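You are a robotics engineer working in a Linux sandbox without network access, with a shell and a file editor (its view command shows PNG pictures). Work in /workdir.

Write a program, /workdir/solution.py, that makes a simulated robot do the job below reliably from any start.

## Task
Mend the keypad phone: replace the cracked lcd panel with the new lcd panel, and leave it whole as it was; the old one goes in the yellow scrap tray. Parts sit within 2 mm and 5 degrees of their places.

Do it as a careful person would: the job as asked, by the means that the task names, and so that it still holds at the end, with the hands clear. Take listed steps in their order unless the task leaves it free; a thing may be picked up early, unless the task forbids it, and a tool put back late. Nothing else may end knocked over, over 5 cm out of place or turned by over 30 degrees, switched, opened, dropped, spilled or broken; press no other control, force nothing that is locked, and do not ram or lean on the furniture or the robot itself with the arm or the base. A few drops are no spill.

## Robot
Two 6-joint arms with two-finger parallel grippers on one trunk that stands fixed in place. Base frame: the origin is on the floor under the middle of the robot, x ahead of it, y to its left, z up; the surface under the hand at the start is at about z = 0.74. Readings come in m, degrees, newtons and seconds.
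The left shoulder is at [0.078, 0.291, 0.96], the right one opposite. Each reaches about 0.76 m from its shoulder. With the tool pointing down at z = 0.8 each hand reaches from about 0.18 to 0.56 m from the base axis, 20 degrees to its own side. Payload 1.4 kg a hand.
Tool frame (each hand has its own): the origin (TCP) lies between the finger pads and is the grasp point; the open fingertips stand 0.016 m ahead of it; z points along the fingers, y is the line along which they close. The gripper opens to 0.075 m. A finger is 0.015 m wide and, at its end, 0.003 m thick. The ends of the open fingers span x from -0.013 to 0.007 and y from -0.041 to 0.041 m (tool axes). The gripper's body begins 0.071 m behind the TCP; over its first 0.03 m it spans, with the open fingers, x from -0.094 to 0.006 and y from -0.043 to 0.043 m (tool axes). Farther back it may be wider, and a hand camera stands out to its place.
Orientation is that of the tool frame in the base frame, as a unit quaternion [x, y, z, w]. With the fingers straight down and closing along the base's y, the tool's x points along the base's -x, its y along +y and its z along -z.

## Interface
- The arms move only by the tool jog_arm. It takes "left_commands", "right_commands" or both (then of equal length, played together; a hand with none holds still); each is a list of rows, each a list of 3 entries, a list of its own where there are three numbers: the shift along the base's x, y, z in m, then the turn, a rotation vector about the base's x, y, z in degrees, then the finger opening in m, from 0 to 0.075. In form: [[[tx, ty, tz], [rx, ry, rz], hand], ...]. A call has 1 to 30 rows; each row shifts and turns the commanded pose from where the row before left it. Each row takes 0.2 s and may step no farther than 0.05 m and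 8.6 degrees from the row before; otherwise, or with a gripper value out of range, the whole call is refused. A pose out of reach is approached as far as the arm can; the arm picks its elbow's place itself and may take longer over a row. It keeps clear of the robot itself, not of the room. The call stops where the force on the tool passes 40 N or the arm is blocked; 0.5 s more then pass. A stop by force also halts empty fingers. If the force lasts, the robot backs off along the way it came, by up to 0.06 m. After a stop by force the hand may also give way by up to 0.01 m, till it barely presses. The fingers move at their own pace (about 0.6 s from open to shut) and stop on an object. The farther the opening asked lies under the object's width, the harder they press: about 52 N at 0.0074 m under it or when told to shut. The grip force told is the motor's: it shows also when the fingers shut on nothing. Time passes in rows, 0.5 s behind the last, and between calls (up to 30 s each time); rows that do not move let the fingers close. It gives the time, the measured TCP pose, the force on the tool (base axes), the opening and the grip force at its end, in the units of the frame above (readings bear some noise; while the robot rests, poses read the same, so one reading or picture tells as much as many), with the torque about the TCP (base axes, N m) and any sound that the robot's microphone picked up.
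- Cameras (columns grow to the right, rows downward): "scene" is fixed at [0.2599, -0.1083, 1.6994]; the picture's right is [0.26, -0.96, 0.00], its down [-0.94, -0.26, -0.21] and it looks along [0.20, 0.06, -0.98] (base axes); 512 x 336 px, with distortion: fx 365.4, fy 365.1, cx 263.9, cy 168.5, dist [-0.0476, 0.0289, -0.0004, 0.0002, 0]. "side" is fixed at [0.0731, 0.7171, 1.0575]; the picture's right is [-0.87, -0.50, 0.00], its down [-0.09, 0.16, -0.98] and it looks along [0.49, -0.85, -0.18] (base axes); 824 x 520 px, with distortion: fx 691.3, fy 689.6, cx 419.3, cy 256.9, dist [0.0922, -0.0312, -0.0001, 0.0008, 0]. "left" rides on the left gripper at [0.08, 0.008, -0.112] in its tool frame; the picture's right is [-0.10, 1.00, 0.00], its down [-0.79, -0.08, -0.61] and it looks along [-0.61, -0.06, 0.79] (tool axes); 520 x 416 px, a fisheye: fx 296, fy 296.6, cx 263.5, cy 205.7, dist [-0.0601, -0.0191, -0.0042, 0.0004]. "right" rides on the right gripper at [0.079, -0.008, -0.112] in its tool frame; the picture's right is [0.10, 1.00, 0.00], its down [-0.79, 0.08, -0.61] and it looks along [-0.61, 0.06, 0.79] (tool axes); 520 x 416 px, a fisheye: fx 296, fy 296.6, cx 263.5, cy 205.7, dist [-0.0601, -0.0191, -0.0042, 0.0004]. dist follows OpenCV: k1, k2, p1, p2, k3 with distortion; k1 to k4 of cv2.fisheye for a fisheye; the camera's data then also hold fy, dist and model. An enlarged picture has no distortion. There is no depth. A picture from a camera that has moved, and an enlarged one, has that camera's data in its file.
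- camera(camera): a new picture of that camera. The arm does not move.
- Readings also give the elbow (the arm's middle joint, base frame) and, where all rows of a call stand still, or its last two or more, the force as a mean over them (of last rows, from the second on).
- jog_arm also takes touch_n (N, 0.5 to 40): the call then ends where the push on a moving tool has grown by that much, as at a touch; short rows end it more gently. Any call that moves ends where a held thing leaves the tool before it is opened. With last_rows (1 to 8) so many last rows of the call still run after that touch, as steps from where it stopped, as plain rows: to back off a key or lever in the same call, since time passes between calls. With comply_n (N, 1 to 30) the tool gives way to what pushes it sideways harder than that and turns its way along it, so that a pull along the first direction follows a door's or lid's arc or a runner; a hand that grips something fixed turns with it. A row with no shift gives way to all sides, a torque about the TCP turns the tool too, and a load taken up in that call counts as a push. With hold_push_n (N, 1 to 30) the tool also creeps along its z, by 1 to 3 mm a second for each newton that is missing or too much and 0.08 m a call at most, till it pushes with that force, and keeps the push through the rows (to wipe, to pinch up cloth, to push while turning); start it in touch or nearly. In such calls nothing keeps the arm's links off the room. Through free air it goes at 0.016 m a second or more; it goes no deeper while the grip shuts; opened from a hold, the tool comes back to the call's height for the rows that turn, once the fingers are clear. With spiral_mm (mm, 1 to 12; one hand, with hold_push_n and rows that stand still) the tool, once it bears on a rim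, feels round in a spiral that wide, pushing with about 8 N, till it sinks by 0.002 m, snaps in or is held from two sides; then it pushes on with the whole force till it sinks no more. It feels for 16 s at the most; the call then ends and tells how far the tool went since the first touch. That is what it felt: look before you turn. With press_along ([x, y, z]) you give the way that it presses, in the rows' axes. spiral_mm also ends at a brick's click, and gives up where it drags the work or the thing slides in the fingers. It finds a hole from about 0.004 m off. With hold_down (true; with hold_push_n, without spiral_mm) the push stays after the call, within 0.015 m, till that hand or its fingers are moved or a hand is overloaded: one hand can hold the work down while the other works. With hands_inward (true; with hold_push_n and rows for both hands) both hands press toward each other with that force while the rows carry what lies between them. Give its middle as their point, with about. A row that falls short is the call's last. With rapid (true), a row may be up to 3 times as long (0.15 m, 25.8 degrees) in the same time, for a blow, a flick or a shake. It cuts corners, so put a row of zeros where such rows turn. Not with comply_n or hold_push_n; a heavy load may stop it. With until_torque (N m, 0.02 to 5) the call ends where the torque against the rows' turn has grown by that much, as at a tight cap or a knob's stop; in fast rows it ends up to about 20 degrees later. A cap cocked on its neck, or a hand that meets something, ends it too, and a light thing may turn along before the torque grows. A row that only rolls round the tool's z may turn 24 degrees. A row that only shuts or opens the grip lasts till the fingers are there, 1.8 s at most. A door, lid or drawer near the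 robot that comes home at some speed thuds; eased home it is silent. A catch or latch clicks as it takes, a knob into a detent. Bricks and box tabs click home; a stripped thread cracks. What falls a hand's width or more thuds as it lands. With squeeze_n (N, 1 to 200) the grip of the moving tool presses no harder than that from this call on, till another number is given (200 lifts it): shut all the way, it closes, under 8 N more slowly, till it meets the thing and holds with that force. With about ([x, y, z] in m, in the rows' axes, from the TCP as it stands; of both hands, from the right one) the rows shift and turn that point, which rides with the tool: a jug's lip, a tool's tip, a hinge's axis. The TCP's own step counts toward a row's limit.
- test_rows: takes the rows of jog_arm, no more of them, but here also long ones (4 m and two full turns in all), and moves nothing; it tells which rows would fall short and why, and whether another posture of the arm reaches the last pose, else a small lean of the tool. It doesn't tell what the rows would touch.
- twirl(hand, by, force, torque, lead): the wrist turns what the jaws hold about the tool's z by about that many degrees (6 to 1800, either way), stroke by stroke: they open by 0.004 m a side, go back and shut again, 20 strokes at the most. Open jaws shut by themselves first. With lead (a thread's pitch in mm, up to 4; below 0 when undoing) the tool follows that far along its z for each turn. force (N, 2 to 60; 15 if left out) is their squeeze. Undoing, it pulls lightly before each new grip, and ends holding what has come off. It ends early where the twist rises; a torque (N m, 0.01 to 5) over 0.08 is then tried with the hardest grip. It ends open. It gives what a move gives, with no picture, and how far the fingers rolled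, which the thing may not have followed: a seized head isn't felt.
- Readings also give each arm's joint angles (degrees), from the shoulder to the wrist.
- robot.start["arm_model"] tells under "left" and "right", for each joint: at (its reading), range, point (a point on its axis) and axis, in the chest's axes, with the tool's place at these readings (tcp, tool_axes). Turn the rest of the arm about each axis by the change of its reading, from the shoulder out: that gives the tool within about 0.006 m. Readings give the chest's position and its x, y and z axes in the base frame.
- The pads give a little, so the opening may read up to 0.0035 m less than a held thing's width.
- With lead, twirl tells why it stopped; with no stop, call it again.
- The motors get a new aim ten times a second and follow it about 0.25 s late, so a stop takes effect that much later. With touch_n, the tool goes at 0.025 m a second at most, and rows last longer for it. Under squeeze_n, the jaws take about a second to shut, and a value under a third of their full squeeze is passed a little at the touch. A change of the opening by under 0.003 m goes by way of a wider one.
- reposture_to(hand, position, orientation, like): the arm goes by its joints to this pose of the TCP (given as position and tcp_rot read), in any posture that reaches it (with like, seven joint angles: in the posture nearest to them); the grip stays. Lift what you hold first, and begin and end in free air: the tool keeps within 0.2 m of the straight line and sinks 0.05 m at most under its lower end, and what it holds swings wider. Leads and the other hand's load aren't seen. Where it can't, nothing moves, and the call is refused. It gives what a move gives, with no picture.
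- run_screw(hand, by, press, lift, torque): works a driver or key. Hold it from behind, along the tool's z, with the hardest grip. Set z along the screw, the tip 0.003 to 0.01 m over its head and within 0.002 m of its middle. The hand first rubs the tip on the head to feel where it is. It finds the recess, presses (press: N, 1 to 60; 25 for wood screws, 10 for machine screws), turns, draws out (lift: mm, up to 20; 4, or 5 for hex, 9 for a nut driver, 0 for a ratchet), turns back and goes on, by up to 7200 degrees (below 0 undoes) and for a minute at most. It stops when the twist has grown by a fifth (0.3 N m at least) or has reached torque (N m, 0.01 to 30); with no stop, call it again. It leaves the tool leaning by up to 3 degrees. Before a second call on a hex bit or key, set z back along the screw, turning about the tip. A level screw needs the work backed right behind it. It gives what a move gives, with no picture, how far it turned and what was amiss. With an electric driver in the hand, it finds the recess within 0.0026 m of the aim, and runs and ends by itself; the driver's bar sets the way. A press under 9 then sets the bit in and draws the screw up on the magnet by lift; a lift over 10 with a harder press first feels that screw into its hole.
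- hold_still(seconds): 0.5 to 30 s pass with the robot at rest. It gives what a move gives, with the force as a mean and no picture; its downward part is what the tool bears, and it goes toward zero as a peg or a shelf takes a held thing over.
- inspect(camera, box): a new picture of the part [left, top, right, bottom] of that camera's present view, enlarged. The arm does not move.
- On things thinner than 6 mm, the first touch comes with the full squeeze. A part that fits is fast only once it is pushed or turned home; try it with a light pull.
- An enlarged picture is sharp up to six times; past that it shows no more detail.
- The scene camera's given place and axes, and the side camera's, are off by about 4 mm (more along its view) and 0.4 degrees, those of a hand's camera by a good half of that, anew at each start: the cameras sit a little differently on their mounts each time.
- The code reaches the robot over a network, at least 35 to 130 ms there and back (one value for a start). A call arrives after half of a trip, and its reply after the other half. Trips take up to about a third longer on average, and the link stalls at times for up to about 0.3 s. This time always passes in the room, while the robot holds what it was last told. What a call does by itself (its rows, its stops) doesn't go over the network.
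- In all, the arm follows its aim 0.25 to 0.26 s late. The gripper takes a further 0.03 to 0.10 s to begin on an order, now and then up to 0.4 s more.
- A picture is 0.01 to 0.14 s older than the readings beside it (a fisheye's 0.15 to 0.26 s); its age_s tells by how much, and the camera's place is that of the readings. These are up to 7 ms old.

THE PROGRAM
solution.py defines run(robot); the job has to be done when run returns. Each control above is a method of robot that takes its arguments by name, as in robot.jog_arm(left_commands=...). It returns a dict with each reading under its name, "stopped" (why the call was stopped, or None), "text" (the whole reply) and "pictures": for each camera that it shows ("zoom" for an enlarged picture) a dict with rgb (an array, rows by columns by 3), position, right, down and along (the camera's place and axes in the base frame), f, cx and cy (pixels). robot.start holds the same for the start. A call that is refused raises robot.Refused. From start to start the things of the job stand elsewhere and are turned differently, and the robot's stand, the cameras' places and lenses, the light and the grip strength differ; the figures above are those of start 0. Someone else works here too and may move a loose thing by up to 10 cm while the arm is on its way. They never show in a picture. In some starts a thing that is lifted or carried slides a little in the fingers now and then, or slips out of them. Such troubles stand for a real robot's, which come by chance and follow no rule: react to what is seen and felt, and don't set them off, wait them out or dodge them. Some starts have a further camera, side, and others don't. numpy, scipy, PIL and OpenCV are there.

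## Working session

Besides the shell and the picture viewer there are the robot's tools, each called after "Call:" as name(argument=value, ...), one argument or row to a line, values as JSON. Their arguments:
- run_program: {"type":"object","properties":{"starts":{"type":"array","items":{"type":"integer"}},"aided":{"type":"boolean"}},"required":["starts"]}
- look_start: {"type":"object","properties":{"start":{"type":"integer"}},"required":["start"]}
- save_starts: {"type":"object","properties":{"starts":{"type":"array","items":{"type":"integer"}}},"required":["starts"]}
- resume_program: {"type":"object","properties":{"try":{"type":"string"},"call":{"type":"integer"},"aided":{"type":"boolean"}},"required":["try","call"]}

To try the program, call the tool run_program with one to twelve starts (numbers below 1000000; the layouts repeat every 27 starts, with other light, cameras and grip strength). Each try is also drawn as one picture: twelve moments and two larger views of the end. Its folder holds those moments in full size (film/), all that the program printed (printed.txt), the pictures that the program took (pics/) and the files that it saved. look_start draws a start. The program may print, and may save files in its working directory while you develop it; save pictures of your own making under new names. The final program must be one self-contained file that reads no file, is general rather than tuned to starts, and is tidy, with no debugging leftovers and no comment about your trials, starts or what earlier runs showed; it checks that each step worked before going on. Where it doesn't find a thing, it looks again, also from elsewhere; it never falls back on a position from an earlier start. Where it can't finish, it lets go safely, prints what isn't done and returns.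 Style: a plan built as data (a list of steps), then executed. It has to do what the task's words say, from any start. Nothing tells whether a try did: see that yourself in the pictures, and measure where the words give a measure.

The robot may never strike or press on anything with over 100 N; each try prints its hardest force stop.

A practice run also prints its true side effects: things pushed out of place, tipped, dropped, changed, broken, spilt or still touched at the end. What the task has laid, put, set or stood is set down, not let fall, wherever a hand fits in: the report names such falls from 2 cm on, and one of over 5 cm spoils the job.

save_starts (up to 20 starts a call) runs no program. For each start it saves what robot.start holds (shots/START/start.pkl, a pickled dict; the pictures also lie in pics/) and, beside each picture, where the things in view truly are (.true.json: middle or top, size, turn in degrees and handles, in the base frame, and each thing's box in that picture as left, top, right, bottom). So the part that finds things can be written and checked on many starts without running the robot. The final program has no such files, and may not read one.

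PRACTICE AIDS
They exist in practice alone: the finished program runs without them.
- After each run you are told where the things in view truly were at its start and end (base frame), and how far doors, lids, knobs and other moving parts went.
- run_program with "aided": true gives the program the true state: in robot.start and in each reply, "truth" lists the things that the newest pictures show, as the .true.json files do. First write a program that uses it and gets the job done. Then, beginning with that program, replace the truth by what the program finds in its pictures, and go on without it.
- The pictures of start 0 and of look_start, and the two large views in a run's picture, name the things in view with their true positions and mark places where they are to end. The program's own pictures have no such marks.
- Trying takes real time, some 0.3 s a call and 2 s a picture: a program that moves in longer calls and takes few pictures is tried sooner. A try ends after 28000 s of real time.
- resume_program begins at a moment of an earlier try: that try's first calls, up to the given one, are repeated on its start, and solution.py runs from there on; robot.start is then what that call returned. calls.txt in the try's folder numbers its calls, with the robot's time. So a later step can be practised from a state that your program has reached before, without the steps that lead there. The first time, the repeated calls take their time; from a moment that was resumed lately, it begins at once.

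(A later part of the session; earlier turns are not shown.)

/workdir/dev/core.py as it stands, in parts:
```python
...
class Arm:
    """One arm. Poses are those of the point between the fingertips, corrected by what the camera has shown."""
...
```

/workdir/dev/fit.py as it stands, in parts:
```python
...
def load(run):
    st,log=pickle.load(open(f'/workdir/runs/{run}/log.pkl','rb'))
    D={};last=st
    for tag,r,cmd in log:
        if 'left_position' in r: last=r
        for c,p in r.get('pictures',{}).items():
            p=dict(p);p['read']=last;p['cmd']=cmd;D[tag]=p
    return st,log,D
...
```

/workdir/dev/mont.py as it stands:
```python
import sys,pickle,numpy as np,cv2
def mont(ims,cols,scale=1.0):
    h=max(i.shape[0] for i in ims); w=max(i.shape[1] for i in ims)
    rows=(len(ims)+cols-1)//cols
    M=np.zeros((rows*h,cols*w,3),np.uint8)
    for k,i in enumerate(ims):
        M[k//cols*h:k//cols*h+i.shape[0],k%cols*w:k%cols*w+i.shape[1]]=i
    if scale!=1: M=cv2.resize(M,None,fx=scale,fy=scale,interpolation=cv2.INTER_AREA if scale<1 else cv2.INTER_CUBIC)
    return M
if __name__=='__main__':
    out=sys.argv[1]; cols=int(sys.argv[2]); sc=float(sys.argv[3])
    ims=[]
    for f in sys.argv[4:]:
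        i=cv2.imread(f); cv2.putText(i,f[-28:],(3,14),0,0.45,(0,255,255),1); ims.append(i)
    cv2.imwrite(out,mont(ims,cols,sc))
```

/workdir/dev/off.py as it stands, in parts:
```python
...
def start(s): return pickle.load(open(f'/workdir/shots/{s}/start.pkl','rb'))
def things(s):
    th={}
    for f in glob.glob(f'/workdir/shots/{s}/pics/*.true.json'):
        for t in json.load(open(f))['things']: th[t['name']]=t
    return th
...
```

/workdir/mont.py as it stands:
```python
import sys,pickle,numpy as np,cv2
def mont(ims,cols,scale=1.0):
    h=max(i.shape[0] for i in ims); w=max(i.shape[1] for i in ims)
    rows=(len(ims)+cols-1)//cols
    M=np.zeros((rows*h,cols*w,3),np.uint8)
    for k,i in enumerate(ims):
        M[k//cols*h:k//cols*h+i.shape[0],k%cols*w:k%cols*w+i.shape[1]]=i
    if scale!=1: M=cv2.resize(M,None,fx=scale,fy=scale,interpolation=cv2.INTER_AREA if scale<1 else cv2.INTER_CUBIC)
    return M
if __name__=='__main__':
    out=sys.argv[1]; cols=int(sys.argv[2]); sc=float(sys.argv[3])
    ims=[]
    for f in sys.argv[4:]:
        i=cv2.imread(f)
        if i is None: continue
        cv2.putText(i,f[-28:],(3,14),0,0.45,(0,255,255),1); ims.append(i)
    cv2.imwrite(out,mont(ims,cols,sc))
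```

```bash
cd /workdir && cat dev/devtools.py; for d in runs/062_*; do echo $d $(grep -ao 'None \(snap\|pop\)[a-z ]*' $d/trace.txt | tr '\n' ';' | sed 's/None //g'); done; grep -an "snap\|pop" runs/062_start52/trace.txt
```

```text
import pickle as _pk, os as _os, copy
np.set_printoptions(precision=2,suppress=True,linewidth=250,floatmode='fixed')
_TF=[]; _REC=[]
def trace(*a):
    if not _TF: _TF.append(open('trace.txt','w'))
    print(*[round(float(x),2) if isinstance(x,(float,np.floating)) else x for x in a],flush=True,file=_TF[0])
_TG=[]
def trace2(*a):
    if not _TG: _TG.append(open('trace2.txt','w'))
    print(_REC[0].n if _REC else '',*a,flush=True,file=_TG[0])
THINGS={t.name:t for t in (PHONE,TRAY,*PARTS)}
def arm_state(a): return {k:v for k,v in vars(a).items() if k not in('robot','lens','reply','play')}
def job_state(j):
    d={k:v for k,v in vars(j).items() if k not in('robot','arms','scene','poses','load','bare','strange','fast','astray','misses','travel','balks')}
    d2=dict(fast=[t.name for t in j.fast])
    return dict(arms=[arm_state(a) for a in j.arms],poses={t.name:p for t,p in j.poses.items()},load=j.load and (j.load.arm.side,j.load.part.name,j.load.grip,j.load.held),more=d,sets=d2,astray={t.name:p for t,p in j.astray.items()},bare=None if j.bare is None else np.packbits([j.bare,j.strange]))
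class Recorder:
    def __init__(s,robot): s.r=robot; s.start=robot.start; s.Refused=robot.Refused; s.log=[]; s.n=0; s.job=None; s.states={}; _REC.append(s)
    def keep(s):
        if s.job: s.states[s.n]=_pk.dumps(job_state(s.job))
    def __getattr__(s,name):
        def f(**kw):
            s.keep()
            r=getattr(s.r,name)(**kw); s.n+=1
            s.log.append((name,kw,{k:v for k,v in r.items() if k!='pictures'}))
            if r.get('stopped') or r.get('heard'): trace('  [call %d]'%s.n,r.get('stopped'),r.get('heard'))
            return r
        return f
SNAPS={}
def snap(tag,picture,**more):
    k='%03d%s'%(_REC[0].n if _REC else 0,tag); SNAPS[k]=dict(vars(picture),**more); SNAPS[k]['rgb']=picture.rgb.astype(np.uint8)
def save_all(rec):
    rec.keep(); _pk.dump(dict(start=rec.start,log=rec.log,snaps=SNAPS,states=rec.states,room=(rec.job.bare,rec.job.strange) if rec.job else None),open('log.pkl','wb'))
def show(a,tag=''): trace(tag,'n',a.robot.n,'tip',a.tip[:3,3],'aim-q',a.aim-a.joints,'w',a.width)
def resume(robot,run,call):
    d=_pk.load(open('/workdir/runs/%s/log.pkl'%run,'rb')); robot.start=d['start']; robot.n=call
    st=_pk.loads(d['states'][call]); j=robot.job=Job(robot); j.bare,j.strange=d["room"]; j.__dict__.update(st['more'])
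    for a,v in zip(j.arms,st['arms']): a.__dict__.update(v)
    j.poses={THINGS[k]:p for k,p in st['poses'].items()}
    if st['load']: j.load=Load(j.arms[st['load'][0]=='right'],THINGS[st['load'][1]],*st['load'][2:])
    j.fast={THINGS[n] for n in st['sets']['fast']}; j.astray={THINGS[k]:p for k,p in st.get('astray',{}).items()}
    if st.get('bare') is not None: j.bare,j.strange=np.unpackbits(st['bare'])[:2*j.bare.size].reshape(2,*j.bare.shape)>0
    return j
def steps(job,first=0,last=99):
    for step in PLAN[first:last]:
        trace('=====',step[0],'n',job.robot.n)
        if not carry_out(job,*step): print('not done:',step[0]); trace('GAVE UP'); return
    trace('===== end n',job.robot.n)
def fixed(job,cam,tag,lo,hi,M=None):
    P=Picture(job.robot.start['pictures'][cam]); p=Picture(job.robot.inspect(camera=cam,box=P.box_round(carry(job.poses[PHONE] if M is None else M,corners(lo,hi)),5))['pictures']['zoom']); snap(tag,p)

def dropping(job,choose,salt=0):
    "opens the fingers in mid-carry where choose(part, count, rng) gives a share of the way"
    rng=np.random.default_rng(int(job.scene.rgb.sum())%100003+salt); counts={}; travel=job.travel
    def trav(arm,goal):
        if not job.load: return travel(arm,goal)
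        part=job.load.part; counts[part]=counts.get(part,0)+1; share=choose(part,counts[part],rng)
        if share is None: return travel(arm,goal)
        play=arm.play
        def cut(aims,**o):
            del arm.play; k=max(1,int(share*(len(aims)-4))); aims=np.array(aims[:k+3])
            rows=[]; pose=arm.commanded
            for i,aim in enumerate(aims):
                st=gap(arm.tcp(aim),pose); st=np.r_[st[:3].round(1),st[3:].round(2)]; pose=moved(pose,st)
                rows.append([(st[:3]/1000).tolist(),st[3:].tolist(),0.0 if i<k else (arm.width+3)/1000])
            for f in range(0,len(rows),30):
                arm.read(job.robot.jog_arm(**{arm.side+'_commands':rows[f:f+30]},rapid=True))
                if arm.reply['stopped']: break
            arm.aim=aims[-1]; arm.commanded=pose; arm.opening=arm.width; arm.stopped=bool(arm.reply['stopped'])
            trace('DROPPED',part.name,share,carry(inverse(job.poses[PHONE]),job.load.pose[:3,3]),'n',job.robot.n)
            raise Trouble('dropped on purpose')
        arm.play=cut
        return travel(arm,goal)
    job.travel=trav
runs/062_start52 pop;pop;snap;pop;snap;
runs/062_start53 pop;pop;snap;snap;
runs/062_start54 pop;pop;snap;snap;
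runs/062_start55 pop;pop;snap;snap;
runs/062_start56 pop;pop;snap;snap;
runs/062_start57 pop;pop;snap;snap;
runs/062_start58 pop;pop;snap;snap;
runs/062_start59 pop;pop;snap;snap;
runs/062_start60 pop;pop;
runs/062_start61 pop;pop;snap;snap;
runs/062_start62 pop;pop;snap;snap;
runs/062_start63 pop;pop;snap;snap;
23:  [call 28] None pop
41:  [call 56] None pop
167:===== snap the rear housing on n 229
189:  [call 254] None snap
190:  [call 255] None pop
194:===== snap the cover on n 257
214:  [call 283] None snap
```

```bash
cd /workdir && sed -n 165,225p runs/062_start52/trace.txt | cut -c1-260; cat dev/lg.py; cd dev; python3 lg.py 062_start52 250 258
```

```text
  see board 0.86 127 moved [-0.04 -0.18  0.02  0.67  0.07  0.11] at [522.03  37.09 768.52] tilt 0.68 seat [-0.04 -0.18  0.02  0.67  0.07  0.11]
  home? [ 0.07 -0.22 -0.59 -0.15 -0.22  0.69  0.07 -0.13 -0.64 -0.15 -0.14  0.64]
===== snap the rear housing on n 229
direct 1.95 left (270, 5)
PICK rear housing left (270, 5) n 229
  see rear housing 0.97 182 moved [ 0.23  0.52 -0.28  0.20 -0.27  0.08] at [367.96 124.99 737.42] tilt 0.67 seat 
  see rear housing 0.92 168 moved [-0.07 -0.57  0.14 -0.30  0.19 -0.03] at [367.90 124.42 737.56] tilt 0.43 seat 
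   land 12.2 12.2 z 738.71 ahead [-0.01  2.81  0.02 -0.09 -0.08 -0.02] lag 1.45 push 1.22 F [-1.4, 1.3, 6.1]
  see rear housing 0.89 168 moved [-0.36  0.30 -0.49  0.13  0.03 -0.00] at [367.54 124.71 737.06] tilt 0.55 seat 
  landed [ 0.60  0.88  1.22  0.28  1.10 -0.03] turned [ 0.13  0.03 -0.00] n 238
  grip 47.3 n 240 [-2.62  0.14 -1.06 -0.90  0.02 -0.03]
  load rear housing 0.79 140 w 47.3 moved [0.14 0.63 0.53 0.02 0.49 0.37] held [-0.16  0.07  1.12 -3.93 -0.19 -0.43]
FIT rear housing n 242
  load rear housing 0.8 141 w 47.3 moved [-0.03  0.08 -0.18  0.13  0.22 -0.02] held [-0.13  0.00  1.30 -4.06 -0.42 -0.42]
  sync left 0.97 97 [-0.05  0.69 -0.23 -0.18  0.09  0.05]
  seat [-1.16  2.50 13.04  0.05  0.59  0.34]
  lined [ 0.07  0.32 -0.66  0.41 -0.10 -0.01] n 248
  sync left 0.85 105 [ 0.51  0.33 -0.39 -0.31  0.00 -0.01]
  seat [ 1.86 -0.09  4.51 -0.54  0.10 -0.05]
  lined [-0.09 -0.11 -0.00  0.26  0.02 -0.13] n 250
  sync left 0.9 111 [-0.18  0.03 -0.72 -0.35  0.06  0.02]
  seat [ 0.74 -0.51  4.85 -0.46 -0.00 -0.13]
   land 3 3 z 766.52 ahead [-0.06  2.21 -0.02  0.17 -0.11  0.01] lag 1.85 push 0.73 F [0.8, 0.4, 1.9]
   land 3 7 z 766.14 ahead [ 0.00  2.49  0.20  0.07 -0.01  0.00] lag 1.85 push 0.73 F [-3.4, 2.0, 2.9]
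  [call 254] None snap
  [call 255] None pop
  sync left 0.93 158 [-0.39  0.13  1.26  0.74 -0.01 -0.05]
  see rear housing 0.88 166 moved [0.29 0.52 0.41 0.33 0.86 0.14] at [522.37  37.78 767.41] tilt 0.92 seat [0.29 0.52 0.41 0.33 0.86 0.14]
  home? [ 0.43  0.46  0.44  0.16  0.46  1.10  0.43  0.58 -0.28  0.15  0.58  0.38]
===== snap the cover on n 257
direct 1.95 left (270, 5)
PICK cover left (270, 5) n 257
  see cover 0.84 97 moved [ 0.68  1.72 -0.15 -0.12 -0.17  0.24] at [297.19 165.67 738.26] tilt 0.59 seat 
  see cover 0.89 98 moved [-0.25 -0.93 -0.27 -0.09  0.01 -0.15] at [296.94 164.74 737.99] tilt 0.53 seat 
  lined [-0.78 -0.16 -0.01  0.65  0.63 -0.35] n 265
  see cover 0.87 101 moved [-0.20 -0.19 -0.12 -0.01 -0.05 -0.10] at [296.73 164.55 737.87] tilt 0.49 seat 
   land 6.55 6.55 z 738.84 ahead [-0.01  2.14 -0.01 -0.11 -0.06 -0.10] lag 1.17 push 0.92 F [-0.9, 1.7, 5.4]
  see cover 0.84 97 moved [-0.35  0.26 -0.15  0.10 -0.07  0.08] at [296.38 164.81 737.72] tilt 0.53 seat 
  landed [-0.65  0.35  0.59  0.77  0.62 -0.23] turned [ 0.10 -0.07  0.08] n 268
  grip 47.6 n 270 [-2.93  0.89 -0.27 -0.44 -0.35  0.14]
  load cover 0.88 92 w 47.6 moved [-0.05  0.27  1.01  0.19  1.20 -0.38] held [ 0.07 -0.87  0.13 -4.56 -0.46  0.08]
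FIT cover n 272
  load cover 0.92 95 w 47.6 moved [ 0.06  0.02 -0.01 -0.02  0.20 -0.07] held [ 0.01 -0.89  0.14 -4.54 -0.66  0.14]
  sync left 0.99 80 [ 0.29 -0.60  0.30 -0.00 -0.02 -0.04]
  seat [ 0.92 -0.85 22.66 -0.29  0.08  0.12]
  lined [-0.12  0.37 -0.22  0.33  0.03 -0.16] n 280
  sync left 0.96 80 [-0.41  0.23  0.19 -0.00  0.00 -0.00]
  seat [ 0.93 -0.33  5.54 -0.10  0.01 -0.19]
   land 3 3 z 775.17 ahead [-0.03  2.39  0.04 -0.10  0.00  0.00] lag 1.83 push 0.74 F [-6.0, 2.7, 2.0]
  [call 283] None snap
  sync left 0.96 154 [ 0.27 -0.19 -0.38  0.06 -0.01  0.07]
  see cover 0.81 94 moved [ 0.19 -0.04  0.65  0.42 -0.30 -0.46] at [522.26  37.22 774.65] tilt 0.52 seat [ 0.19 -0.04  0.65  0.42 -0.30 -0.46]
  home? [-0.27  0.16  0.11  0.65  0.15  0.94 -0.27 -0.23  0.36  0.65 -0.24  1.19]
===== draw the hands clear n 286
===== end n 287
from off import *
d=rlog(sys.argv[1]); L=d['log']; a,b=int(sys.argv[2]),int(sys.argv[3]); base=min(d['states']) if d['states'] else 0
for c in range(a,b+1):
    if c-1-base>=len(L): break
    n,kw,r=L[c-1-base]
    side='left' if 'left_commands' in kw else 'right' if 'right_commands' in kw else kw.get('camera',kw.get('hand'))
    if n in('inspect','camera'): print(c,n,side); continue
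    st=pickle.loads(d['states'][c]) if c in d['states'] else None
    print(c,n,side,len(kw.get(side+'_commands',[])),'t',r['time'],r[side+'_position'],r[side+'_joint angles'],'aim',st and st['arms'][side=='right']['aim'],'F',r[side+'_contact_force'],'w',r[side+'_gripper_width'],r['stopped'] or '',[(k,v) for k,v in r.items() if 'reach' in k or 'heard' in k or 'short' in k or 'clear' in k])
250 jog_arm left 2 t 357.6 [0.5316, 0.0438, 0.7892] [23.0, 69.4, 0.0, 40.3, 70.6, 86.2, 113.4] aim [ 23.04  69.18  39.94  70.70  86.01 113.47] F [4.0, -1.3, -0.2] w 0.0473  []
251 inspect left
252 jog_arm left 6 t 359.8 [0.53, 0.0443, 0.7827] [23.1, 70.1, 0.0, 40.3, 70.4, 86.3, 113.4] aim [ 23.06  71.95  40.17  70.56  86.05 113.43] F [0.8, 0.4, 1.9] w 0.0473  []
253 jog_arm left 4 t 361.2 [0.5303, 0.0444, 0.7824] [23.0, 70.3, 0.0, 40.1, 70.5, 86.2, 113.4] aim [ 23.06  72.39  40.17  70.56  86.05 113.43] F [-3.4, 2.0, 2.9] w 0.0473  []
254 jog_arm left 16 t 365.0 [0.5305, 0.0443, 0.7828] [23.0, 70.5, 0.0, 39.7, 70.8, 86.1, 113.4] aim [ 23.06  70.83  39.98  70.49  86.05 113.42] F [2.4, -0.4, 2.7] w 0.0473  [('heard', 'snap')]
255 jog_arm left 1 t 366.2 [0.5305, 0.0434, 0.7824] [23.1, 70.6, 0.0, 39.4, 70.9, 86.1, 113.4] aim [ 23.06  70.83  39.98  70.49  86.05 113.42] F [-1.1, 0.0, 0.0] w 0.0612  [('heard', 'pop')]
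256 jog_arm left 9 t 368.6 [0.5289, 0.0448, 0.8099] [23.0, 69.8, 0.0, 34.7, 76.9, 86.1, 113.4] aim [ 23.12  69.18  34.58  76.63  85.96 113.42] F [-1.0, 0.3, -1.4] w 0.0612  []
257 inspect left
258 jog_arm left 18 t 373.4 [0.3013, 0.169, 0.7928] [16.7, 15.9, 0.0, 135.0, 31.1, 85.1, 106.8] aim [ 16.61  15.32 134.61  30.86  84.97 106.98] F [0.0, 0.3, -1.0] w 0.0612  []
```

```bash
cd /workdir && for d in runs/0[3-6]*; do [ -f $d/trace.txt ] && s=$(grep -ao 'None \(snap\|pop\)[a-z ,]*' $d/trace.txt | tr '\n' ';' | sed 's/None //g') && echo "$s $d"; done | awk '{k=$0; sub(/ runs.*/,"",k); c[k]++; e[k]=e[k]" "$NF} END{for(k in c) print c[k], k, (c[k]<6? e[k]:"")}' | sort -rn; grep -a "^255\|^254" runs/062_start52/trace2.txt | head; python3 - <<'E'
import pickle
d=pickle.load(open('runs/062_start52/log.pkl','rb'))
for c in (253,254,255): print(d['log'][c-1][2]['text'][:900]); print()
E
```

```text
45 pop;pop;snap;snap; 
21 pop;pop; 
17  
6 pop;pop;snap; 
2 pop;snap;pop;snap;pop;snap;  runs/057_start41 runs/057_start48
2 pop;pop;snap;snap;pop;snap;  runs/032_start6 runs/055_start47
1 pop;snap;pop;snap;pop;snap;snap;pop;snap;pop;  runs/056_start46
1 pop;snap;pop;pop;snap;snap;  runs/059_start49
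1 pop;pop;snap;snap;pop;snap;pop;snap;  runs/057_start49
1 pop;pop;snap;snap;pop;  runs/032_start15
1 pop;pop;snap;pop;snap;  runs/062_start52
1 pop;  runs/055_start49
1 pop, pop;snap;snap;pop;snap;pop, pop;snap;pop;  runs/057_start46
1 pop, pop;snap;pop;snap;snap;pop;pop;snap;pop;snap;snap;  runs/059_start46
time: 361.2
left_position: [0.5303, 0.0444, 0.7824]
left_tcp_rot: [0.709, -0.704, 0.004, 0.034]
left_contact_force: [-3.4, 2.0, 2.9]
left_moment: [-0.01, -0.03, -0.01]
left_gripper_width: 0.0473
left_grip_force: 21.2
left_joint angles: [23.0, 70.3, 0.0, 40.1, 70.5, 86.2, 113.4]
left_elbow: [0.305, 0.1964, 1.0479]
right_position: [0.2047, -0.4523, 0.959]
right_tcp_rot: [0.393, 0.919, 0.005, -0.01]
right_contact_force: [0.7, 0.1, 0.1]
right_moment: [0.0, 0.01, 0.01]
right_gripper_width: 0.0437
right_grip_force: 0.1
right_joint angles: [-46.5, -2.5, 0.0, 112.0, 71.8, 90.0, -0.2]
right_elbow: [0.0672, -0.306, 1.2233]
left joints allow a turn about the tool's z of: [20.0, 0.0]
chest position: [-0.0, -0.0002, 0.9599]
chest axes: [[1.0, 0.0, 0.0001], [0.0, 1.0, 0.0], [-0.0001, 0.0, 1.0]]

time: 365.0
left_position: [0.5305, 0.0443, 0.7828]
left_tcp_rot: [0.709, -0.704, 0.005, 0.035]
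left_contact_force: [2.4, -0.4, 2.7]
left_moment: [0.03, -0.27, -0.01]
left_gripper_width: 0.0473
left_grip_force: 21.2
left_joint angles: [23.0, 70.5, 0.0, 39.7, 70.8, 86.1, 113.4]
left_elbow: [0.3071, 0.1933, 1.0465]
right_position: [0.2047, -0.4523, 0.959]
right_tcp_rot: [0.393, 0.919, 0.005, -0.01]
right_contact_force: [0.2, -0.3, -0.2]
right_moment: [0.02, 0.01, 0.0]
right_gripper_width: 0.0437
right_grip_force: 0.1
right_joint angles: [-46.5, -2.5, 0.0, 112.0, 71.8, 90.0, -0.2]
right_elbow: [0.0672, -0.306, 1.2233]
left joints allow a turn about the tool's z of: [20.0, 0.0]
chest position: [-0.0001, -0.0002, 0.9599]
chest axes: [[1.0, 0.0, 0.0001], [0.0, 1.0, 0.0], [-0.0001, 0.0, 1.0]]
heard: snap

time: 366.2
left_position: [0.5305, 0.0434, 0.7824]
left_tcp_rot: [0.709, -0.705, 0.005, 0.035]
left_contact_force: [-1.1, 0.0, 0.0]
left_mean force: [0.45, -0.18, 1.0]
left_moment: [-0.03, -0.01, -0.03]
left_gripper_width: 0.0612
left_grip_force: 0.1
left_joint angles: [23.1, 70.6, 0.0, 39.4, 70.9, 86.1, 113.4]
left_elbow: [0.3068, 0.1954, 1.0444]
right_position: [0.2047, -0.4523, 0.959]
right_tcp_rot: [0.393, 0.919, 0.005, -0.01]
right_contact_force: [0.0, 0.4, -0.2]
right_mean force: [-0.43, 0.34, 0.05]
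right_moment: [-0.02, 0.0, 0.0]
right_gripper_width: 0.0437
right_grip_force: 0.1
right_joint angles: [-46.5, -2.5, 0.0, 112.0, 71.8, 89.9, -0.2]
right_elbow: [0.0672, -0.306, 1.2233]
left joints allow a turn about the tool's z of: [20.0, 0.0]
chest position: [-0.0, -0.0002, 0.9599]
chest axes: [[1.0, 0.0, 0.0], [0.0, 1.0, 0.0], [0.0, 0.0, 1.0]]
heard: pop
```

```bash
cd /workdir && for r in 032_start6 032_start15 055_start47; do echo "## $r"; grep -a -B2 -A3 "None snap\|None pop" runs/$r/trace.txt | tail -32 | cut -c1-200; done
```

```text
## 032_start6
  see cover 0.92 98 moved [-0.02 -0.09 -0.01  0.07 -0.05  0.00] at [531.74 142.10 773.73] tilt 0.2 seat [ 0.10  0.04 -0.21 -0.13  0.15 -0.04]
  grip 47.7 n 23 [ 0.36 -0.47  0.43 -0.19  0.00 -0.00]
  [call 24] None pop
  load cover 0.82 75 w 47.7 moved [-0.03 -0.15 -0.35  0.31 -0.12 -0.04] held [ 0.03  0.63  1.31 -0.12  0.12  0.04]
SET DOWN cover [308.00 218.00 740.00] n 25
  load cover 0.92 84 w 47.7 moved [-0.02 -0.19  0.41 -0.33 -0.10  0.09] held [ 0.01  0.82  0.91  0.20  0.22 -0.09]
--
  see rear housing 0.97 166 moved [-0.02  0.00  0.07  0.10  0.15  0.04] at [531.70 142.33 766.19] tilt 0.19 seat [ 0.07  0.27 -0.75  0.06  0.18 -0.03]
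  grip 47.1 n 44 [ 0.14  1.36 -0.84 -0.25  0.13  0.20]
  [call 45] None pop
  load rear housing 0.95 148 w 47.1 moved [ 0.02 -0.37  0.01  0.09  0.07 -0.08] held [-0.03 -0.99  2.52  0.16 -0.20 -0.12]
SET DOWN rear housing [380.00 194.00 740.00] n 46
  load rear housing 0.96 149 w 47.1 moved [-0.02 -0.07  0.13 -0.06  0.01  0.02] held [-0.02 -0.92  2.39  0.22 -0.21 -0.14]
--
  seat [ 1.38  0.19  4.85 -0.24 -0.05 -0.08]
   land 3 3 sank 3.04 ahead [ 0.07  2.19 -0.01  0.08  0.02 -0.01] lag 1.52 push 0.68 F [-0.90  0.20  1.60]
  [call 263] None snap
  sync left 0.89 147 [-0.40 -0.41 -0.15  0.45  0.02 -0.05]
  see rear housing 0.92 164 moved [ 0.09  0.23 -0.45 -0.07  0.80  0.06] at [531.73 142.28 766.49] tilt 0.8 seat [ 0.09  0.23 -0.45 -0.07  0.80  0.06]
  home? [ 0.16  0.20 -0.05  0.03  0.20 -0.19  0.15  0.25 -0.72  0.03  0.25 -0.86]
--
  sync left 0.96 80 [ 0.01 -0.24  0.27  0.22  0.04 -0.01]
  seat [ 1.54 -0.45  6.75  0.27  0.04 -0.12]
  [call 291] None snap
   land 3 3 sank 7.27 ahead [ 0.07  1.59 -0.05  0.24  0.11  0.00] lag 1.41 push 0.68 F [-2.60  0.80  1.50]
  [call 292] None pop
   land 3 7 sank 7.43 ahead [0.09 2.02 0.00 0.21 0.10 0.01] lag 1.41 push 0.68 F [-5.70  1.50  3.40]
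  [call 293] None snap
  sync left 0.91 139 [ 0.20 -0.68 -0.02  0.27 -0.06 -0.10]
  see cover 0.94 101 moved [ 0.16 -0.09  0.06 -0.05  0.21 -0.11] at [531.80 141.96 774.00] tilt 0.22 seat [ 0.16 -0.09  0.06 -0.05  0.21 -0.11]
  home? [ 0.05 -0.05  0.21  0.27 -0.05  0.10  0.05 -0.14  0.03  0.27 -0.14 -0.08]
## 032_start15
  see cover 0.93 99 moved [ 0.05  0.00 -0.02 -0.01  0.08 -0.01] at [536.69 149.88 773.90] tilt 0.32 seat [ 0.24  0.02 -0.20 -0.09  0.30 -0.08]
  grip 47.2 n 24 [ 0.64 -2.46 -0.95 -0.90 -0.01 -0.44]
  [call 25] None pop
  load cover 0.78 70 w 47.2 moved [ 0.16 -0.16  0.67 -0.32  0.42  0.12] held [-0.17  2.61  1.69  1.22 -0.41  0.34]
SET DOWN cover [312.00 220.00 740.00] n 26
  load cover 0.91 82 w 47.2 moved [-0.09  0.31 -0.70  0.41 -0.06  0.06] held [-0.01  2.31  2.35  0.81 -0.35  0.33]
--
  see rear housing 0.99 168 moved [ 0.02  0.05 -0.01  0.01  0.29  0.02] at [536.59 150.18 766.28] tilt 0.28 seat [ 0.13  0.33 -0.82 -0.02  0.28 -0.05]
  grip 47.1 n 45 [-0.53 -0.28 -1.05 -0.96  0.32  0.05]
  [call 46] None pop
  load rear housing 0.94 144 w 47.1 moved [ 0.01  0.14  0.29 -0.12  0.16  0.01] held [-0.03  0.14  2.46  1.09 -0.47 -0.05]
SET DOWN rear housing [384.00 198.00 740.00] n 47
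  load rear housing 0.95 145 w 47.1 moved [ 0.03  0.04 -0.04  0.01 -0.03  0.05] held [-0.05  0.10  2.50  1.07 -0.44 -0.10]
--
   land 3 3 sank 6.45 ahead [-0.02  1.95 -0.06  0.21 -0.02 -0.01] lag 1.67 push 0.68 F [-1.80  0.40  1.10]
   land 3 7 sank 6.78 ahead [-0.03  2.39 -0.08  0.22  0.00 -0.01] lag 1.67 push 0.68 F [-4.10  0.60  2.80]
  [call 217] None snap
  sync left 0.96 160 [-0.40 -0.25 -0.85 -0.36  0.00  0.09]
  see rear housing 0.9 160 moved [ 0.09  0.26 -0.78  0.14  0.61  0.34] at [536.55 150.11 766.32] tilt 0.63 seat [ 0.09  0.26 -0.78  0.14  0.61  0.34]
  home? [ 0.43  0.11 -0.66 -0.25  0.11 -0.38  0.43  0.40 -1.17 -0.25  0.40 -0.89]
--
  seat [ 1.09 -0.55  5.57 -0.01 -0.08 -0.06]
   land 3 3 sank 2.99 ahead [-0.02  2.12 -0.03  0.09 -0.01 -0.00] lag 1.43 push 0.68 F [-1.60  0.10  1.00]
  [call 250] None snap
  [call 251] None pop
  sync left 0.96 148 [ 0.18  1.68 -0.43  0.04  0.12  0.17]
  see cover 0.92 97 moved [ 0.18  0.04 -0.10  0.15  0.36 -0.07] at [536.64 149.89 774.00] tilt 0.39 seat [ 0.18  0.04 -0.10  0.15  0.36 -0.07]
  home? [ 0.11  0.07 -0.10  0.25  0.07  0.21  0.11  0.01 -0.40  0.25  0.01 -0.10]
## 055_start47
  see cover 0.9 95 moved [-0.01 -0.00  0.01 -0.01 -0.08 -0.00] at [532.11  38.98 773.50] tilt 0.26 seat [ 0.19  0.10 -0.50 -0.15  0.21 -0.06]
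  grip 47.2 n 33 [ 0.47  0.07  0.19 -0.55 -0.58  0.16]
  [call 34] None pop
  load cover 0.83 75 w 47.2 moved [ 0.04 -0.17  0.17 -0.09 -0.22  0.07] held [-0.03 -0.35  0.89  0.61  0.49 -0.24]
SET DOWN cover [308.00 162.00 740.00] n 35
  load cover 0.93 84 w 47.2 moved [-0.10 -0.02 -0.04 -0.34  0.01 -0.06] held [ 0.07 -0.33  0.92  0.95  0.48 -0.21]
--
  see rear housing 0.93 158 moved [ 0.02 -0.04  0.06  0.02  0.03  0.01] at [531.92  39.23 766.15] tilt 0.11 seat [-0.01  0.35 -0.85  0.11  0.02  0.14]
  grip 47.3 n 57 [ 0.42  0.38 -0.34  0.57  0.21  0.17]
  [call 58] None pop
  load rear housing 0.86 132 w 47.3 moved [-0.21  0.01 -0.20 -0.03 -0.04  0.04] held [ 0.20  0.05  2.21 -0.60 -0.31 -0.12]
SET DOWN rear housing [380.00 124.00 740.00] n 60
  load rear housing 0.87 134 w 47.3 moved [-0.00 -0.05  0.09 -0.07 -0.04 -0.03] held [ 0.20  0.10  2.12 -0.54 -0.27 -0.10]
--
  sync left 0.97 69 [ 0.15  0.91 -0.16 -0.11  0.06  0.25]
  seat [1.17 0.01 5.44 0.20 0.12 0.12]
  [call 284] None snap
   land 3 3 z 765.84 ahead [ 0.01  1.83 -0.07  0.30  0.09  0.00] lag 1.51 push 0.74 F [-5.1, 2.0, 0.7]
   land 3 7 z 765.7 ahead [ 0.04  2.23 -0.00  0.29  0.07  0.01] lag 1.51 push 0.74 F [-4.3, 2.6, 3.0]
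  sync left 0.95 158 [-0.28 -0.20 -0.77 -0.27  0.07  0.03]
--
  sync left 0.96 71 [ 0.61 -0.14  0.30 -0.01 -0.06  0.03]
  seat [ 1.64 -0.58  6.19 -0.09 -0.17  0.01]
  [call 328] None snap
   land 3 3 z 772.73 ahead [-0.00  1.55  0.11  0.04 -0.00 -0.02] lag 1.32 push 0.74 F [-4.5, 3.6, -0.5]
  [call 329] None pop
   land 3 7 z 772.63 ahead [-0.02  1.93  0.20  0.10  0.01 -0.02] lag 1.32 push 0.74 F [2.0, -0.7, 3.0]
  [call 330] None snap
  sync left 0.91 138 [ 1.43 -0.56  1.93  0.08 -0.16 -0.02]
  see cover 0.87 92 moved [ 0.18  0.05 -0.43 -0.08  0.42  0.00] at [532.10  38.93 773.57] tilt 0.43 seat [ 0.18  0.05 -0.43 -0.08  0.42  0.00]
  home? [ 0.18  0.05 -0.18  0.18  0.05 -0.32  0.18  0.05 -0.53  0.18  0.05 -0.68]
```

```bash
cd /workdir && cat dev/off.py dev/sn.py | head -80; ls shots | tr '\n' ' '; ls shots/0 shots/0/pics; cat runs/062_start60/printed.txt | head -30; sed -n '/fit the new panel/,$p' runs/062_start60/trace.txt | cut -c1-220 | head -50
```

```text
import sys,pickle,json,glob
sys.path.insert(0,'/workdir/dev'); sys.path.insert(0,'/workdir')
from core import *
from mont import mont
def start(s): return pickle.load(open(f'/workdir/shots/{s}/start.pkl','rb'))
def things(s):
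    th={}
    for f in glob.glob(f'/workdir/shots/{s}/pics/*.true.json'):
        for t in json.load(open(f))['things']: th[t['name']]=t
    return th
def log(run):
    g=sorted(glob.glob(f'/workdir/runs/{run}*/log.pkl')); return pickle.load(open(g[0],'rb'))
def pic(d):
    p=Picture.__new__(Picture); p.__dict__.update(d); p.rgb=p.rgb.astype(np.float32); return p
def snaps(run): return {k:pic(v) for k,v in log(run)['snaps'].items()}
def ortho(p,M,z,xr,yr,res=0.1,gain=1,tick=5,label=''):
    "view of the plane z of the frame M; columns along +y, rows along +x"
    X,Y=np.meshgrid(np.arange(xr[0],xr[1],res),np.arange(yr[0],yr[1],res),indexing='ij')
    u=p.project(carry(M,np.c_[X.ravel(),Y.ravel(),np.full(X.size,z)])).reshape(*X.shape,2).astype(np.float32)
    im=cv2.remap(p.rgb[...,::-1].astype(np.uint8),u[...,0],u[...,1],cv2.INTER_CUBIC)
    if gain!=1: im=(255*(im/255.)**(1/gain)).astype(np.uint8)
    im=np.ascontiguousarray(im); st=max(1,tick//5)
    for y in range(int(np.ceil(yr[0])),int(yr[1])):
        if y%st: continue
        c=int(round((y-yr[0])/res)); cv2.line(im,(c,0),(c,12 if y%tick==0 else 5),(0,255,255),1)
        if y%tick==0: cv2.putText(im,str(y),(c-8,24),0,.38,(0,255,255),1)
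    for x in range(int(np.ceil(xr[0])),int(xr[1])):
        if x%st: continue
        c=int(round((x-xr[0])/res)); cv2.line(im,(0,c),(12 if x%tick==0 else 5,c),(0,255,255),1)
        if x%tick==0: cv2.putText(im,str(x),(14,c+4),0,.38,(0,255,255),1)
    if label: cv2.putText(im,label,(40,im.shape[0]-8),0,.5,(255,0,255),1)
    return im
def draw(p,P,col=(0,255,0),sc=2,im=None,gain=1):
    if im is None:
        im=cv2.resize(p.rgb[...,::-1].astype(np.uint8),None,fx=sc,fy=sc,interpolation=cv2.INTER_CUBIC)
        if gain!=1: im=(255*(im/255.)**(1/gain)).astype(np.uint8)
    for u in p.project(P):
        if np.abs(u).max()<5000: cv2.circle(im,tuple(np.round(((u+.5)*sc-.5)*16).astype(int)),18,col,-1,cv2.LINE_AA,4)
    return im
def out(ims,cols,sc=1,name='m'): cv2.imwrite(f'/workdir/v/{name}.jpg',mont(ims,cols,sc),[1,92])
F0=shift(530,92,740)
from scipy.optimize import least_squares
def shapefit(S,Ms,model,s0,free,rngs=(8,5,3,2,2),blocks=lambda k:(),refine=(),own=lambda s:()):
    "S: name->Picture, Ms: name->pose of the model. Fits shape parameters (and poses named in refine)."
    s=dict(s0); Ms=dict(Ms); groups=sorted(set(refine.values())) if refine else []
    for rng in rngs:
        obs={}
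        for k,M in Ms.items():
            p=S[k]; o=model(s).at(M); eye=p.pose[:3,3]; sight=eye-o.points
            facing=(sight*o.outward).sum(1)/np.linalg.norm(sight,axis=1); u=p.project(o.points)
            bl=list(blocks(k))+[(M,a,b) for a,b in own(s)]+(hand_blocks(p.tip,getattr(p,'width',75)) if hasattr(p,'tip') else [])
            ok=(facing<o.slack)&p.holds(u,6)&~screened(eye,o.points,bl)
            t=p.project(o.points+0.05*o.along)-u; n=t[:,::-1]*(1,-1)/(np.linalg.norm(t,axis=1)[:,None]+1e-9)
            off,st=find_edges(p,u,n,rng); ok&=st>2.5
            obs[k]=((u+n*off[:,None])[ok],n[ok],ok)
        def res(x):
            t=dict(s); t.update(zip(free,x)); P=model(t).points; r=[]
            for k,M in Ms.items():
                e,n,ok=obs[k]
                if k in refine: i=groups.index(refine[k]); M=M@nudged(x[len(free)+6*i:len(free)+6*i+6])
                if ok.any(): r.append(((S[k].project(carry(M,P[ok]))-e)*n).sum(1))
            r.append(0.1*(x[:len(free)]-[s0[f] for f in free])); r.append(x[len(free):]*0.3)
            return np.concatenate(r)
        o=least_squares(res,np.r_[[s[f] for f in free],np.zeros(6*len(groups))],loss='cauchy',f_scale=max(0.4,rng/5),max_nfev=20)
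        s.update(zip(free,o.x))
        for k in refine:
            i=groups.index(refine[k]); Ms[k]=Ms[k]@nudged(o.x[len(free)+6*i:len(free)+6*i+6])
    print({f:round(float(s[f]),2) for f in free},'med',round(np.median(np.abs(o.fun)),2),len(o.fun))
    return s,Ms
def rlog(name): return pickle.load(open(f'/workdir/runs/{name}/log.pkl','rb'))
def rsn(name): return {k:pic(v) for k,v in rlog(name)['snaps'].items()}
def tpose(t,z=None): c=np.array(t.get('centre',t.get('top')))*1000; return frame((c[0],c[1],740 if z is None else z),turn((0,0,t['yaw']+90)))
# usage: sn.py run key [key...] : draws the fits of the snaps whose names start with the keys
from off import *
def shown(p,k,sc=1.0):
    im=None; bl=hand_blocks(p.tip,p.width) if hasattr(p,'tip') else []
    if hasattr(p,'fit'):
        sh=THINGS[p.part].shape if hasattr(p,'part') else (finger_shape(p.width) if 'fing' in k else HOLDER)
        im=draw(p,carry(p.fit,sh.seen(p,p.fit,[] if 'fing' in k else bl)[0]),(255,0,255),sc)
    else: im=draw(p,np.zeros((0,3)),sc=sc)
0 1 10 11 12 13 14 15 16 17 18 19 2 20 21 22 23 24 25 26 3 4 5 6 7 8 9 shots/0:
pics
start.pkl

shots/0/pics:
000_left.json
000_left.png
000_left.true.json
000_right.json
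000_right.png
000_right.true.json
000_scene.json
000_scene.png
000_scene.true.json
000_side.json
000_side.png
000_side.true.json
fit the new panel: the new panel is not where it was
fit the new panel: the new panel lies badly for that grip
fit the new panel: the new panel lies badly for that grip
fit the new panel: the new panel lies badly for that grip
fit the new panel: the new panel lies badly for that grip
fit the new panel: the new panel lies badly for that grip
fit the new panel: the new panel lies badly for that grip
not done: fit the new panel
===== fit the new panel n 141
direct -710.5 right (270, 5)
relay 1.4 2.0 [350.00   0.00 740.00] -60.0 right (270, -35) left (270, 5)
PICK new panel right (270, -35) n 141
  poor 0.21 [ 591.84 -116.66  778.84]
  wide 0.96 67 [634.50 -65.39 773.00]
  see new panel 0.96 67 moved [ 22.59  26.03  33.00 -18.85   7.05  -3.09] at [634.50 -65.39 773.00] tilt 20.12 seat 
TROUBLE fit the new panel the new panel is not where it was n 144
search new panel 0.91 [696.00 -88.00 740.00] -22.5
  outline 1.0 [694.35 -87.07 742.43] -22.84 0.14
direct -1321.31 right (270, 5)
relay -214.38 2.0 [350.00   0.00 740.00] -90.0 right (180, -42) left (270, 5)
PICK new panel right (180, -42) n 152
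  see new panel 1.0 110 moved [-1.94 -1.98 -1.29 -0.27  0.56 -0.08] at [693.42 -89.56 738.71] tilt 0.62 seat 
TROUBLE fit the new panel the new panel lies badly for that grip n 154
direct -1322.6 right (270, 5)
relay -213.79 2.0 [350.00   0.00 740.00] -90.0 right (180, -42) left (270, 5)
PICK new panel right (180, -42) n 156
  see new panel 1.0 110 moved [-0.20  0.83 -0.15 -0.05 -0.02 -0.01] at [693.22 -88.73 738.56] tilt 0.63 seat 
TROUBLE fit the new panel the new panel lies badly for that grip n 158
direct -1323.53 right (270, 5)
relay -215.31 2.0 [350.00   0.00 740.00] -90.0 right (180, -42) left (270, 5)
PICK new panel right (180, -42) n 160
  see new panel 1.0 110 moved [-0.80  1.22 -0.05 -0.02  0.06  0.25] at [692.42 -87.51 738.51] tilt 0.69 seat 
TROUBLE fit the new panel the new panel lies badly for that grip n 162
direct -1322.05 right (270, 5)
relay -212.84 2.0 [350.00   0.00 740.00] -90.0 right (180, -42) left (270, 5)
PICK new panel right (180, -42) n 164
  see new panel 1.0 110 moved [-2.03 -1.81 -3.86 -0.14  0.49 -0.10] at [690.39 -89.32 734.64] tilt 1.19 seat 
TROUBLE fit the new panel the new panel lies badly for that grip n 166
direct -1318.02 right (270, 5)
relay -208.21 2.0 [350.00   0.00 740.00] -90.0 right (180, -42) left (270, 5)
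PICK new panel right (180, -42) n 168
  see new panel 0.99 105 moved [ 2.49  1.91  4.14  0.16 -0.52 -0.00] at [692.88 -87.41 738.78] tilt 0.66 seat 
TROUBLE fit the new panel the new panel lies badly for that grip n 170
direct -1325.23 right (270, 5)
relay -216.72 2.0 [350.00   0.00 740.00] -90.0 right (180, -42) left (270, 5)
PICK new panel right (180, -42) n 172
  see new panel 1.0 110 moved [-3.09 -1.14 -4.13 -0.22  0.52  0.10] at [689.79 -88.55 734.65] tilt 1.22 seat 
TROUBLE fit the new panel the new panel lies badly for that grip n 174
GAVE UP
```

```bash
cd /workdir/dev && cat > reach2.py <<'E'
from off import *
class R: pass
for s in range(27):
    st=start(s); th=things(s); r=R(); r.start=st
    sh=[Arm(r,side).shoulder for side in('left','right')]
    row=[]
    for n,t in th.items():
        if 'new' in n or 'tray' in n or 'leaf' in n or 'manual' in n:
            c=np.array(t.get('centre',t.get('top')))*1000
            row.append('%s (%d,%d) d=%d yaw %d'%(n[:12],c[0],c[1],min(np.hypot(*(c-x)[:2]) for x in sh),t['yaw']))
    print(s,np.round(sh[1]),' | '.join(row))
print(list(th))
E
python3 reach2.py
```

```text
0 [  60.00 -300.00  919.00] new lcd pane (549,-59) d=545 yaw -57 | scrap tray (396,26) d=433 yaw 2 | yellow scrap (396,26) d=433 yaw 2
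1 [  60.00 -300.00  919.00] new lcd pane (468,-131) d=441 yaw -103 | scrap tray (592,-108) d=565 yaw 59 | yellow scrap (592,-108) d=565 yaw 59
2 [  60.00 -300.00  919.00] new lcd pane (456,-69) d=458 yaw -82 | scrap tray (584,-59) d=576 yaw -77 | yellow scrap (584,-59) d=576 yaw -77
3 [  60.00 -300.00  919.00] new lcd pane (536,-62) d=532 yaw -72 | scrap tray (661,-38) d=655 yaw -92
4 [  60.00 -300.00  919.00] new lcd pane (480,-130) d=453 yaw -124 | scrap tray (606,-60) d=596 yaw -74 | yellow scrap (606,-60) d=596 yaw -74
5 [  60.00 -300.00  919.00] new lcd pane (448,-32) d=471 yaw -66 | scrap tray (592,-82) d=575 yaw -121 | yellow scrap (592,-82) d=575 yaw -121
6 [  60.00 -300.00  919.00] new lcd pane (605,-87) d=585 yaw -107 | scrap tray (641,25) d=642 yaw -21 | yellow scrap (641,25) d=642 yaw -21
7 [  60.00 -300.00  919.00] new lcd pane (449,-165) d=411 yaw -117 | scrap tray (575,-150) d=536 yaw -133 | yellow scrap (575,-150) d=536 yaw -133
8 [  60.00 -300.00  919.00] new lcd pane (422,-123) d=403 yaw -74 | scrap tray (602,-131) d=567 yaw -60 | yellow scrap (602,-131) d=567 yaw -60
9 [  60.00 -300.00  919.00] new lcd pane (455,-26) d=480 yaw -98 | scrap tray (337,-30) d=386 yaw -74 | yellow scrap (337,-30) d=386 yaw -74
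10 [  60.00 -300.00  919.00] new lcd pane (397,-42) d=424 yaw -91 | scrap tray (606,-113) d=577 yaw -152 | yellow scrap (606,-113) d=577 yaw -152
11 [  60.00 -300.00  919.00] new lcd pane (595,-139) d=558 yaw -88 | scrap tray (420,16) d=458 yaw -28 | yellow scrap (420,16) d=458 yaw -28
12 [  60.00 -300.00  919.00] new lcd pane (470,-89) d=461 yaw -102 | scrap tray (604,-53) d=597 yaw -97 | yellow scrap (604,-53) d=597 yaw -97
13 [  60.00 -300.00  919.00] new lcd pane (506,-23) d=524 yaw -77 | scrap tray (624,-35) d=622 yaw -63 | yellow scrap (624,-35) d=622 yaw -63
14 [  60.00 -300.00  919.00] new lcd pane (448,-47) d=463 yaw -57 | scrap tray (575,-107) d=550 yaw -96 | yellow scrap (575,-107) d=550 yaw -96
15 [  60.00 -300.00  919.00] new lcd pane (442,72) d=444 yaw -106 | scrap tray (646,13) d=652 yaw -92 | yellow scrap (646,13) d=652 yaw -92
16 [  60.00 -300.00  919.00] new lcd pane (430,-149) d=399 yaw -105 | scrap tray (571,-118) d=542 yaw -65 | yellow scrap (571,-118) d=542 yaw -65
17 [  60.00 -300.00  919.00] new lcd pane (437,-40) d=457 yaw -60 | scrap tray (612,-168) d=567 yaw -79 | yellow scrap (612,-168) d=567 yaw -79
18 [  60.00 -300.00  919.00] new lcd pane (609,-138) d=572 yaw -80 | scrap tray (369,8) d=425 yaw 17 | yellow scrap (369,8) d=425 yaw 17
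19 [  60.00 -300.00  919.00] new lcd pane (410,-64) d=422 yaw -101 | scrap tray (595,-143) d=557 yaw -108 | yellow scrap (595,-143) d=557 yaw -108
20 [  60.00 -300.00  919.00] new lcd pane (420,-43) d=442 yaw -91 | scrap tray (575,-122) d=545 yaw 118 | yellow scrap (575,-122) d=545 yaw 118
21 [  60.00 -300.00  919.00] new lcd pane (585,-36) d=587 yaw -111 | scrap tray (391,53) d=412 yaw 24 | yellow scrap (391,53) d=412 yaw 24
22 [  60.00 -300.00  919.00] new lcd pane (534,-25) d=548 yaw -53 | scrap tray (387,174) d=350 yaw -116 | yellow scrap (387,174) d=350 yaw -116
23 [  60.00 -300.00  919.00] new lcd pane (391,53) d=413 yaw -107 | scrap tray (582,-82) d=565 yaw -71 | yellow scrap (582,-82) d=565 yaw -71
24 [  60.00 -300.00  919.00] new lcd pane (441,-26) d=469 yaw -120 | scrap tray (606,-141) d=568 yaw -113 | yellow scrap (606,-141) d=568 yaw -113
25 [  60.00 -300.00  919.00] new lcd pane (437,-108) d=423 yaw -123 | scrap tray (583,-141) d=546 yaw -76 | yellow scrap (583,-141) d=546 yaw -76
26 [  60.00 -300.00  919.00] new lcd pane (503,-207) d=452 yaw -66 | scrap tray (614,-92) d=591 yaw -94 | yellow scrap (614,-92) d=591 yaw -94
['new lcd panel', 'front housing', 'rear housing', 'red back cover', 'scrap tray', 'purple cell', 'yellow scrap tray', 'blue control board']
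```

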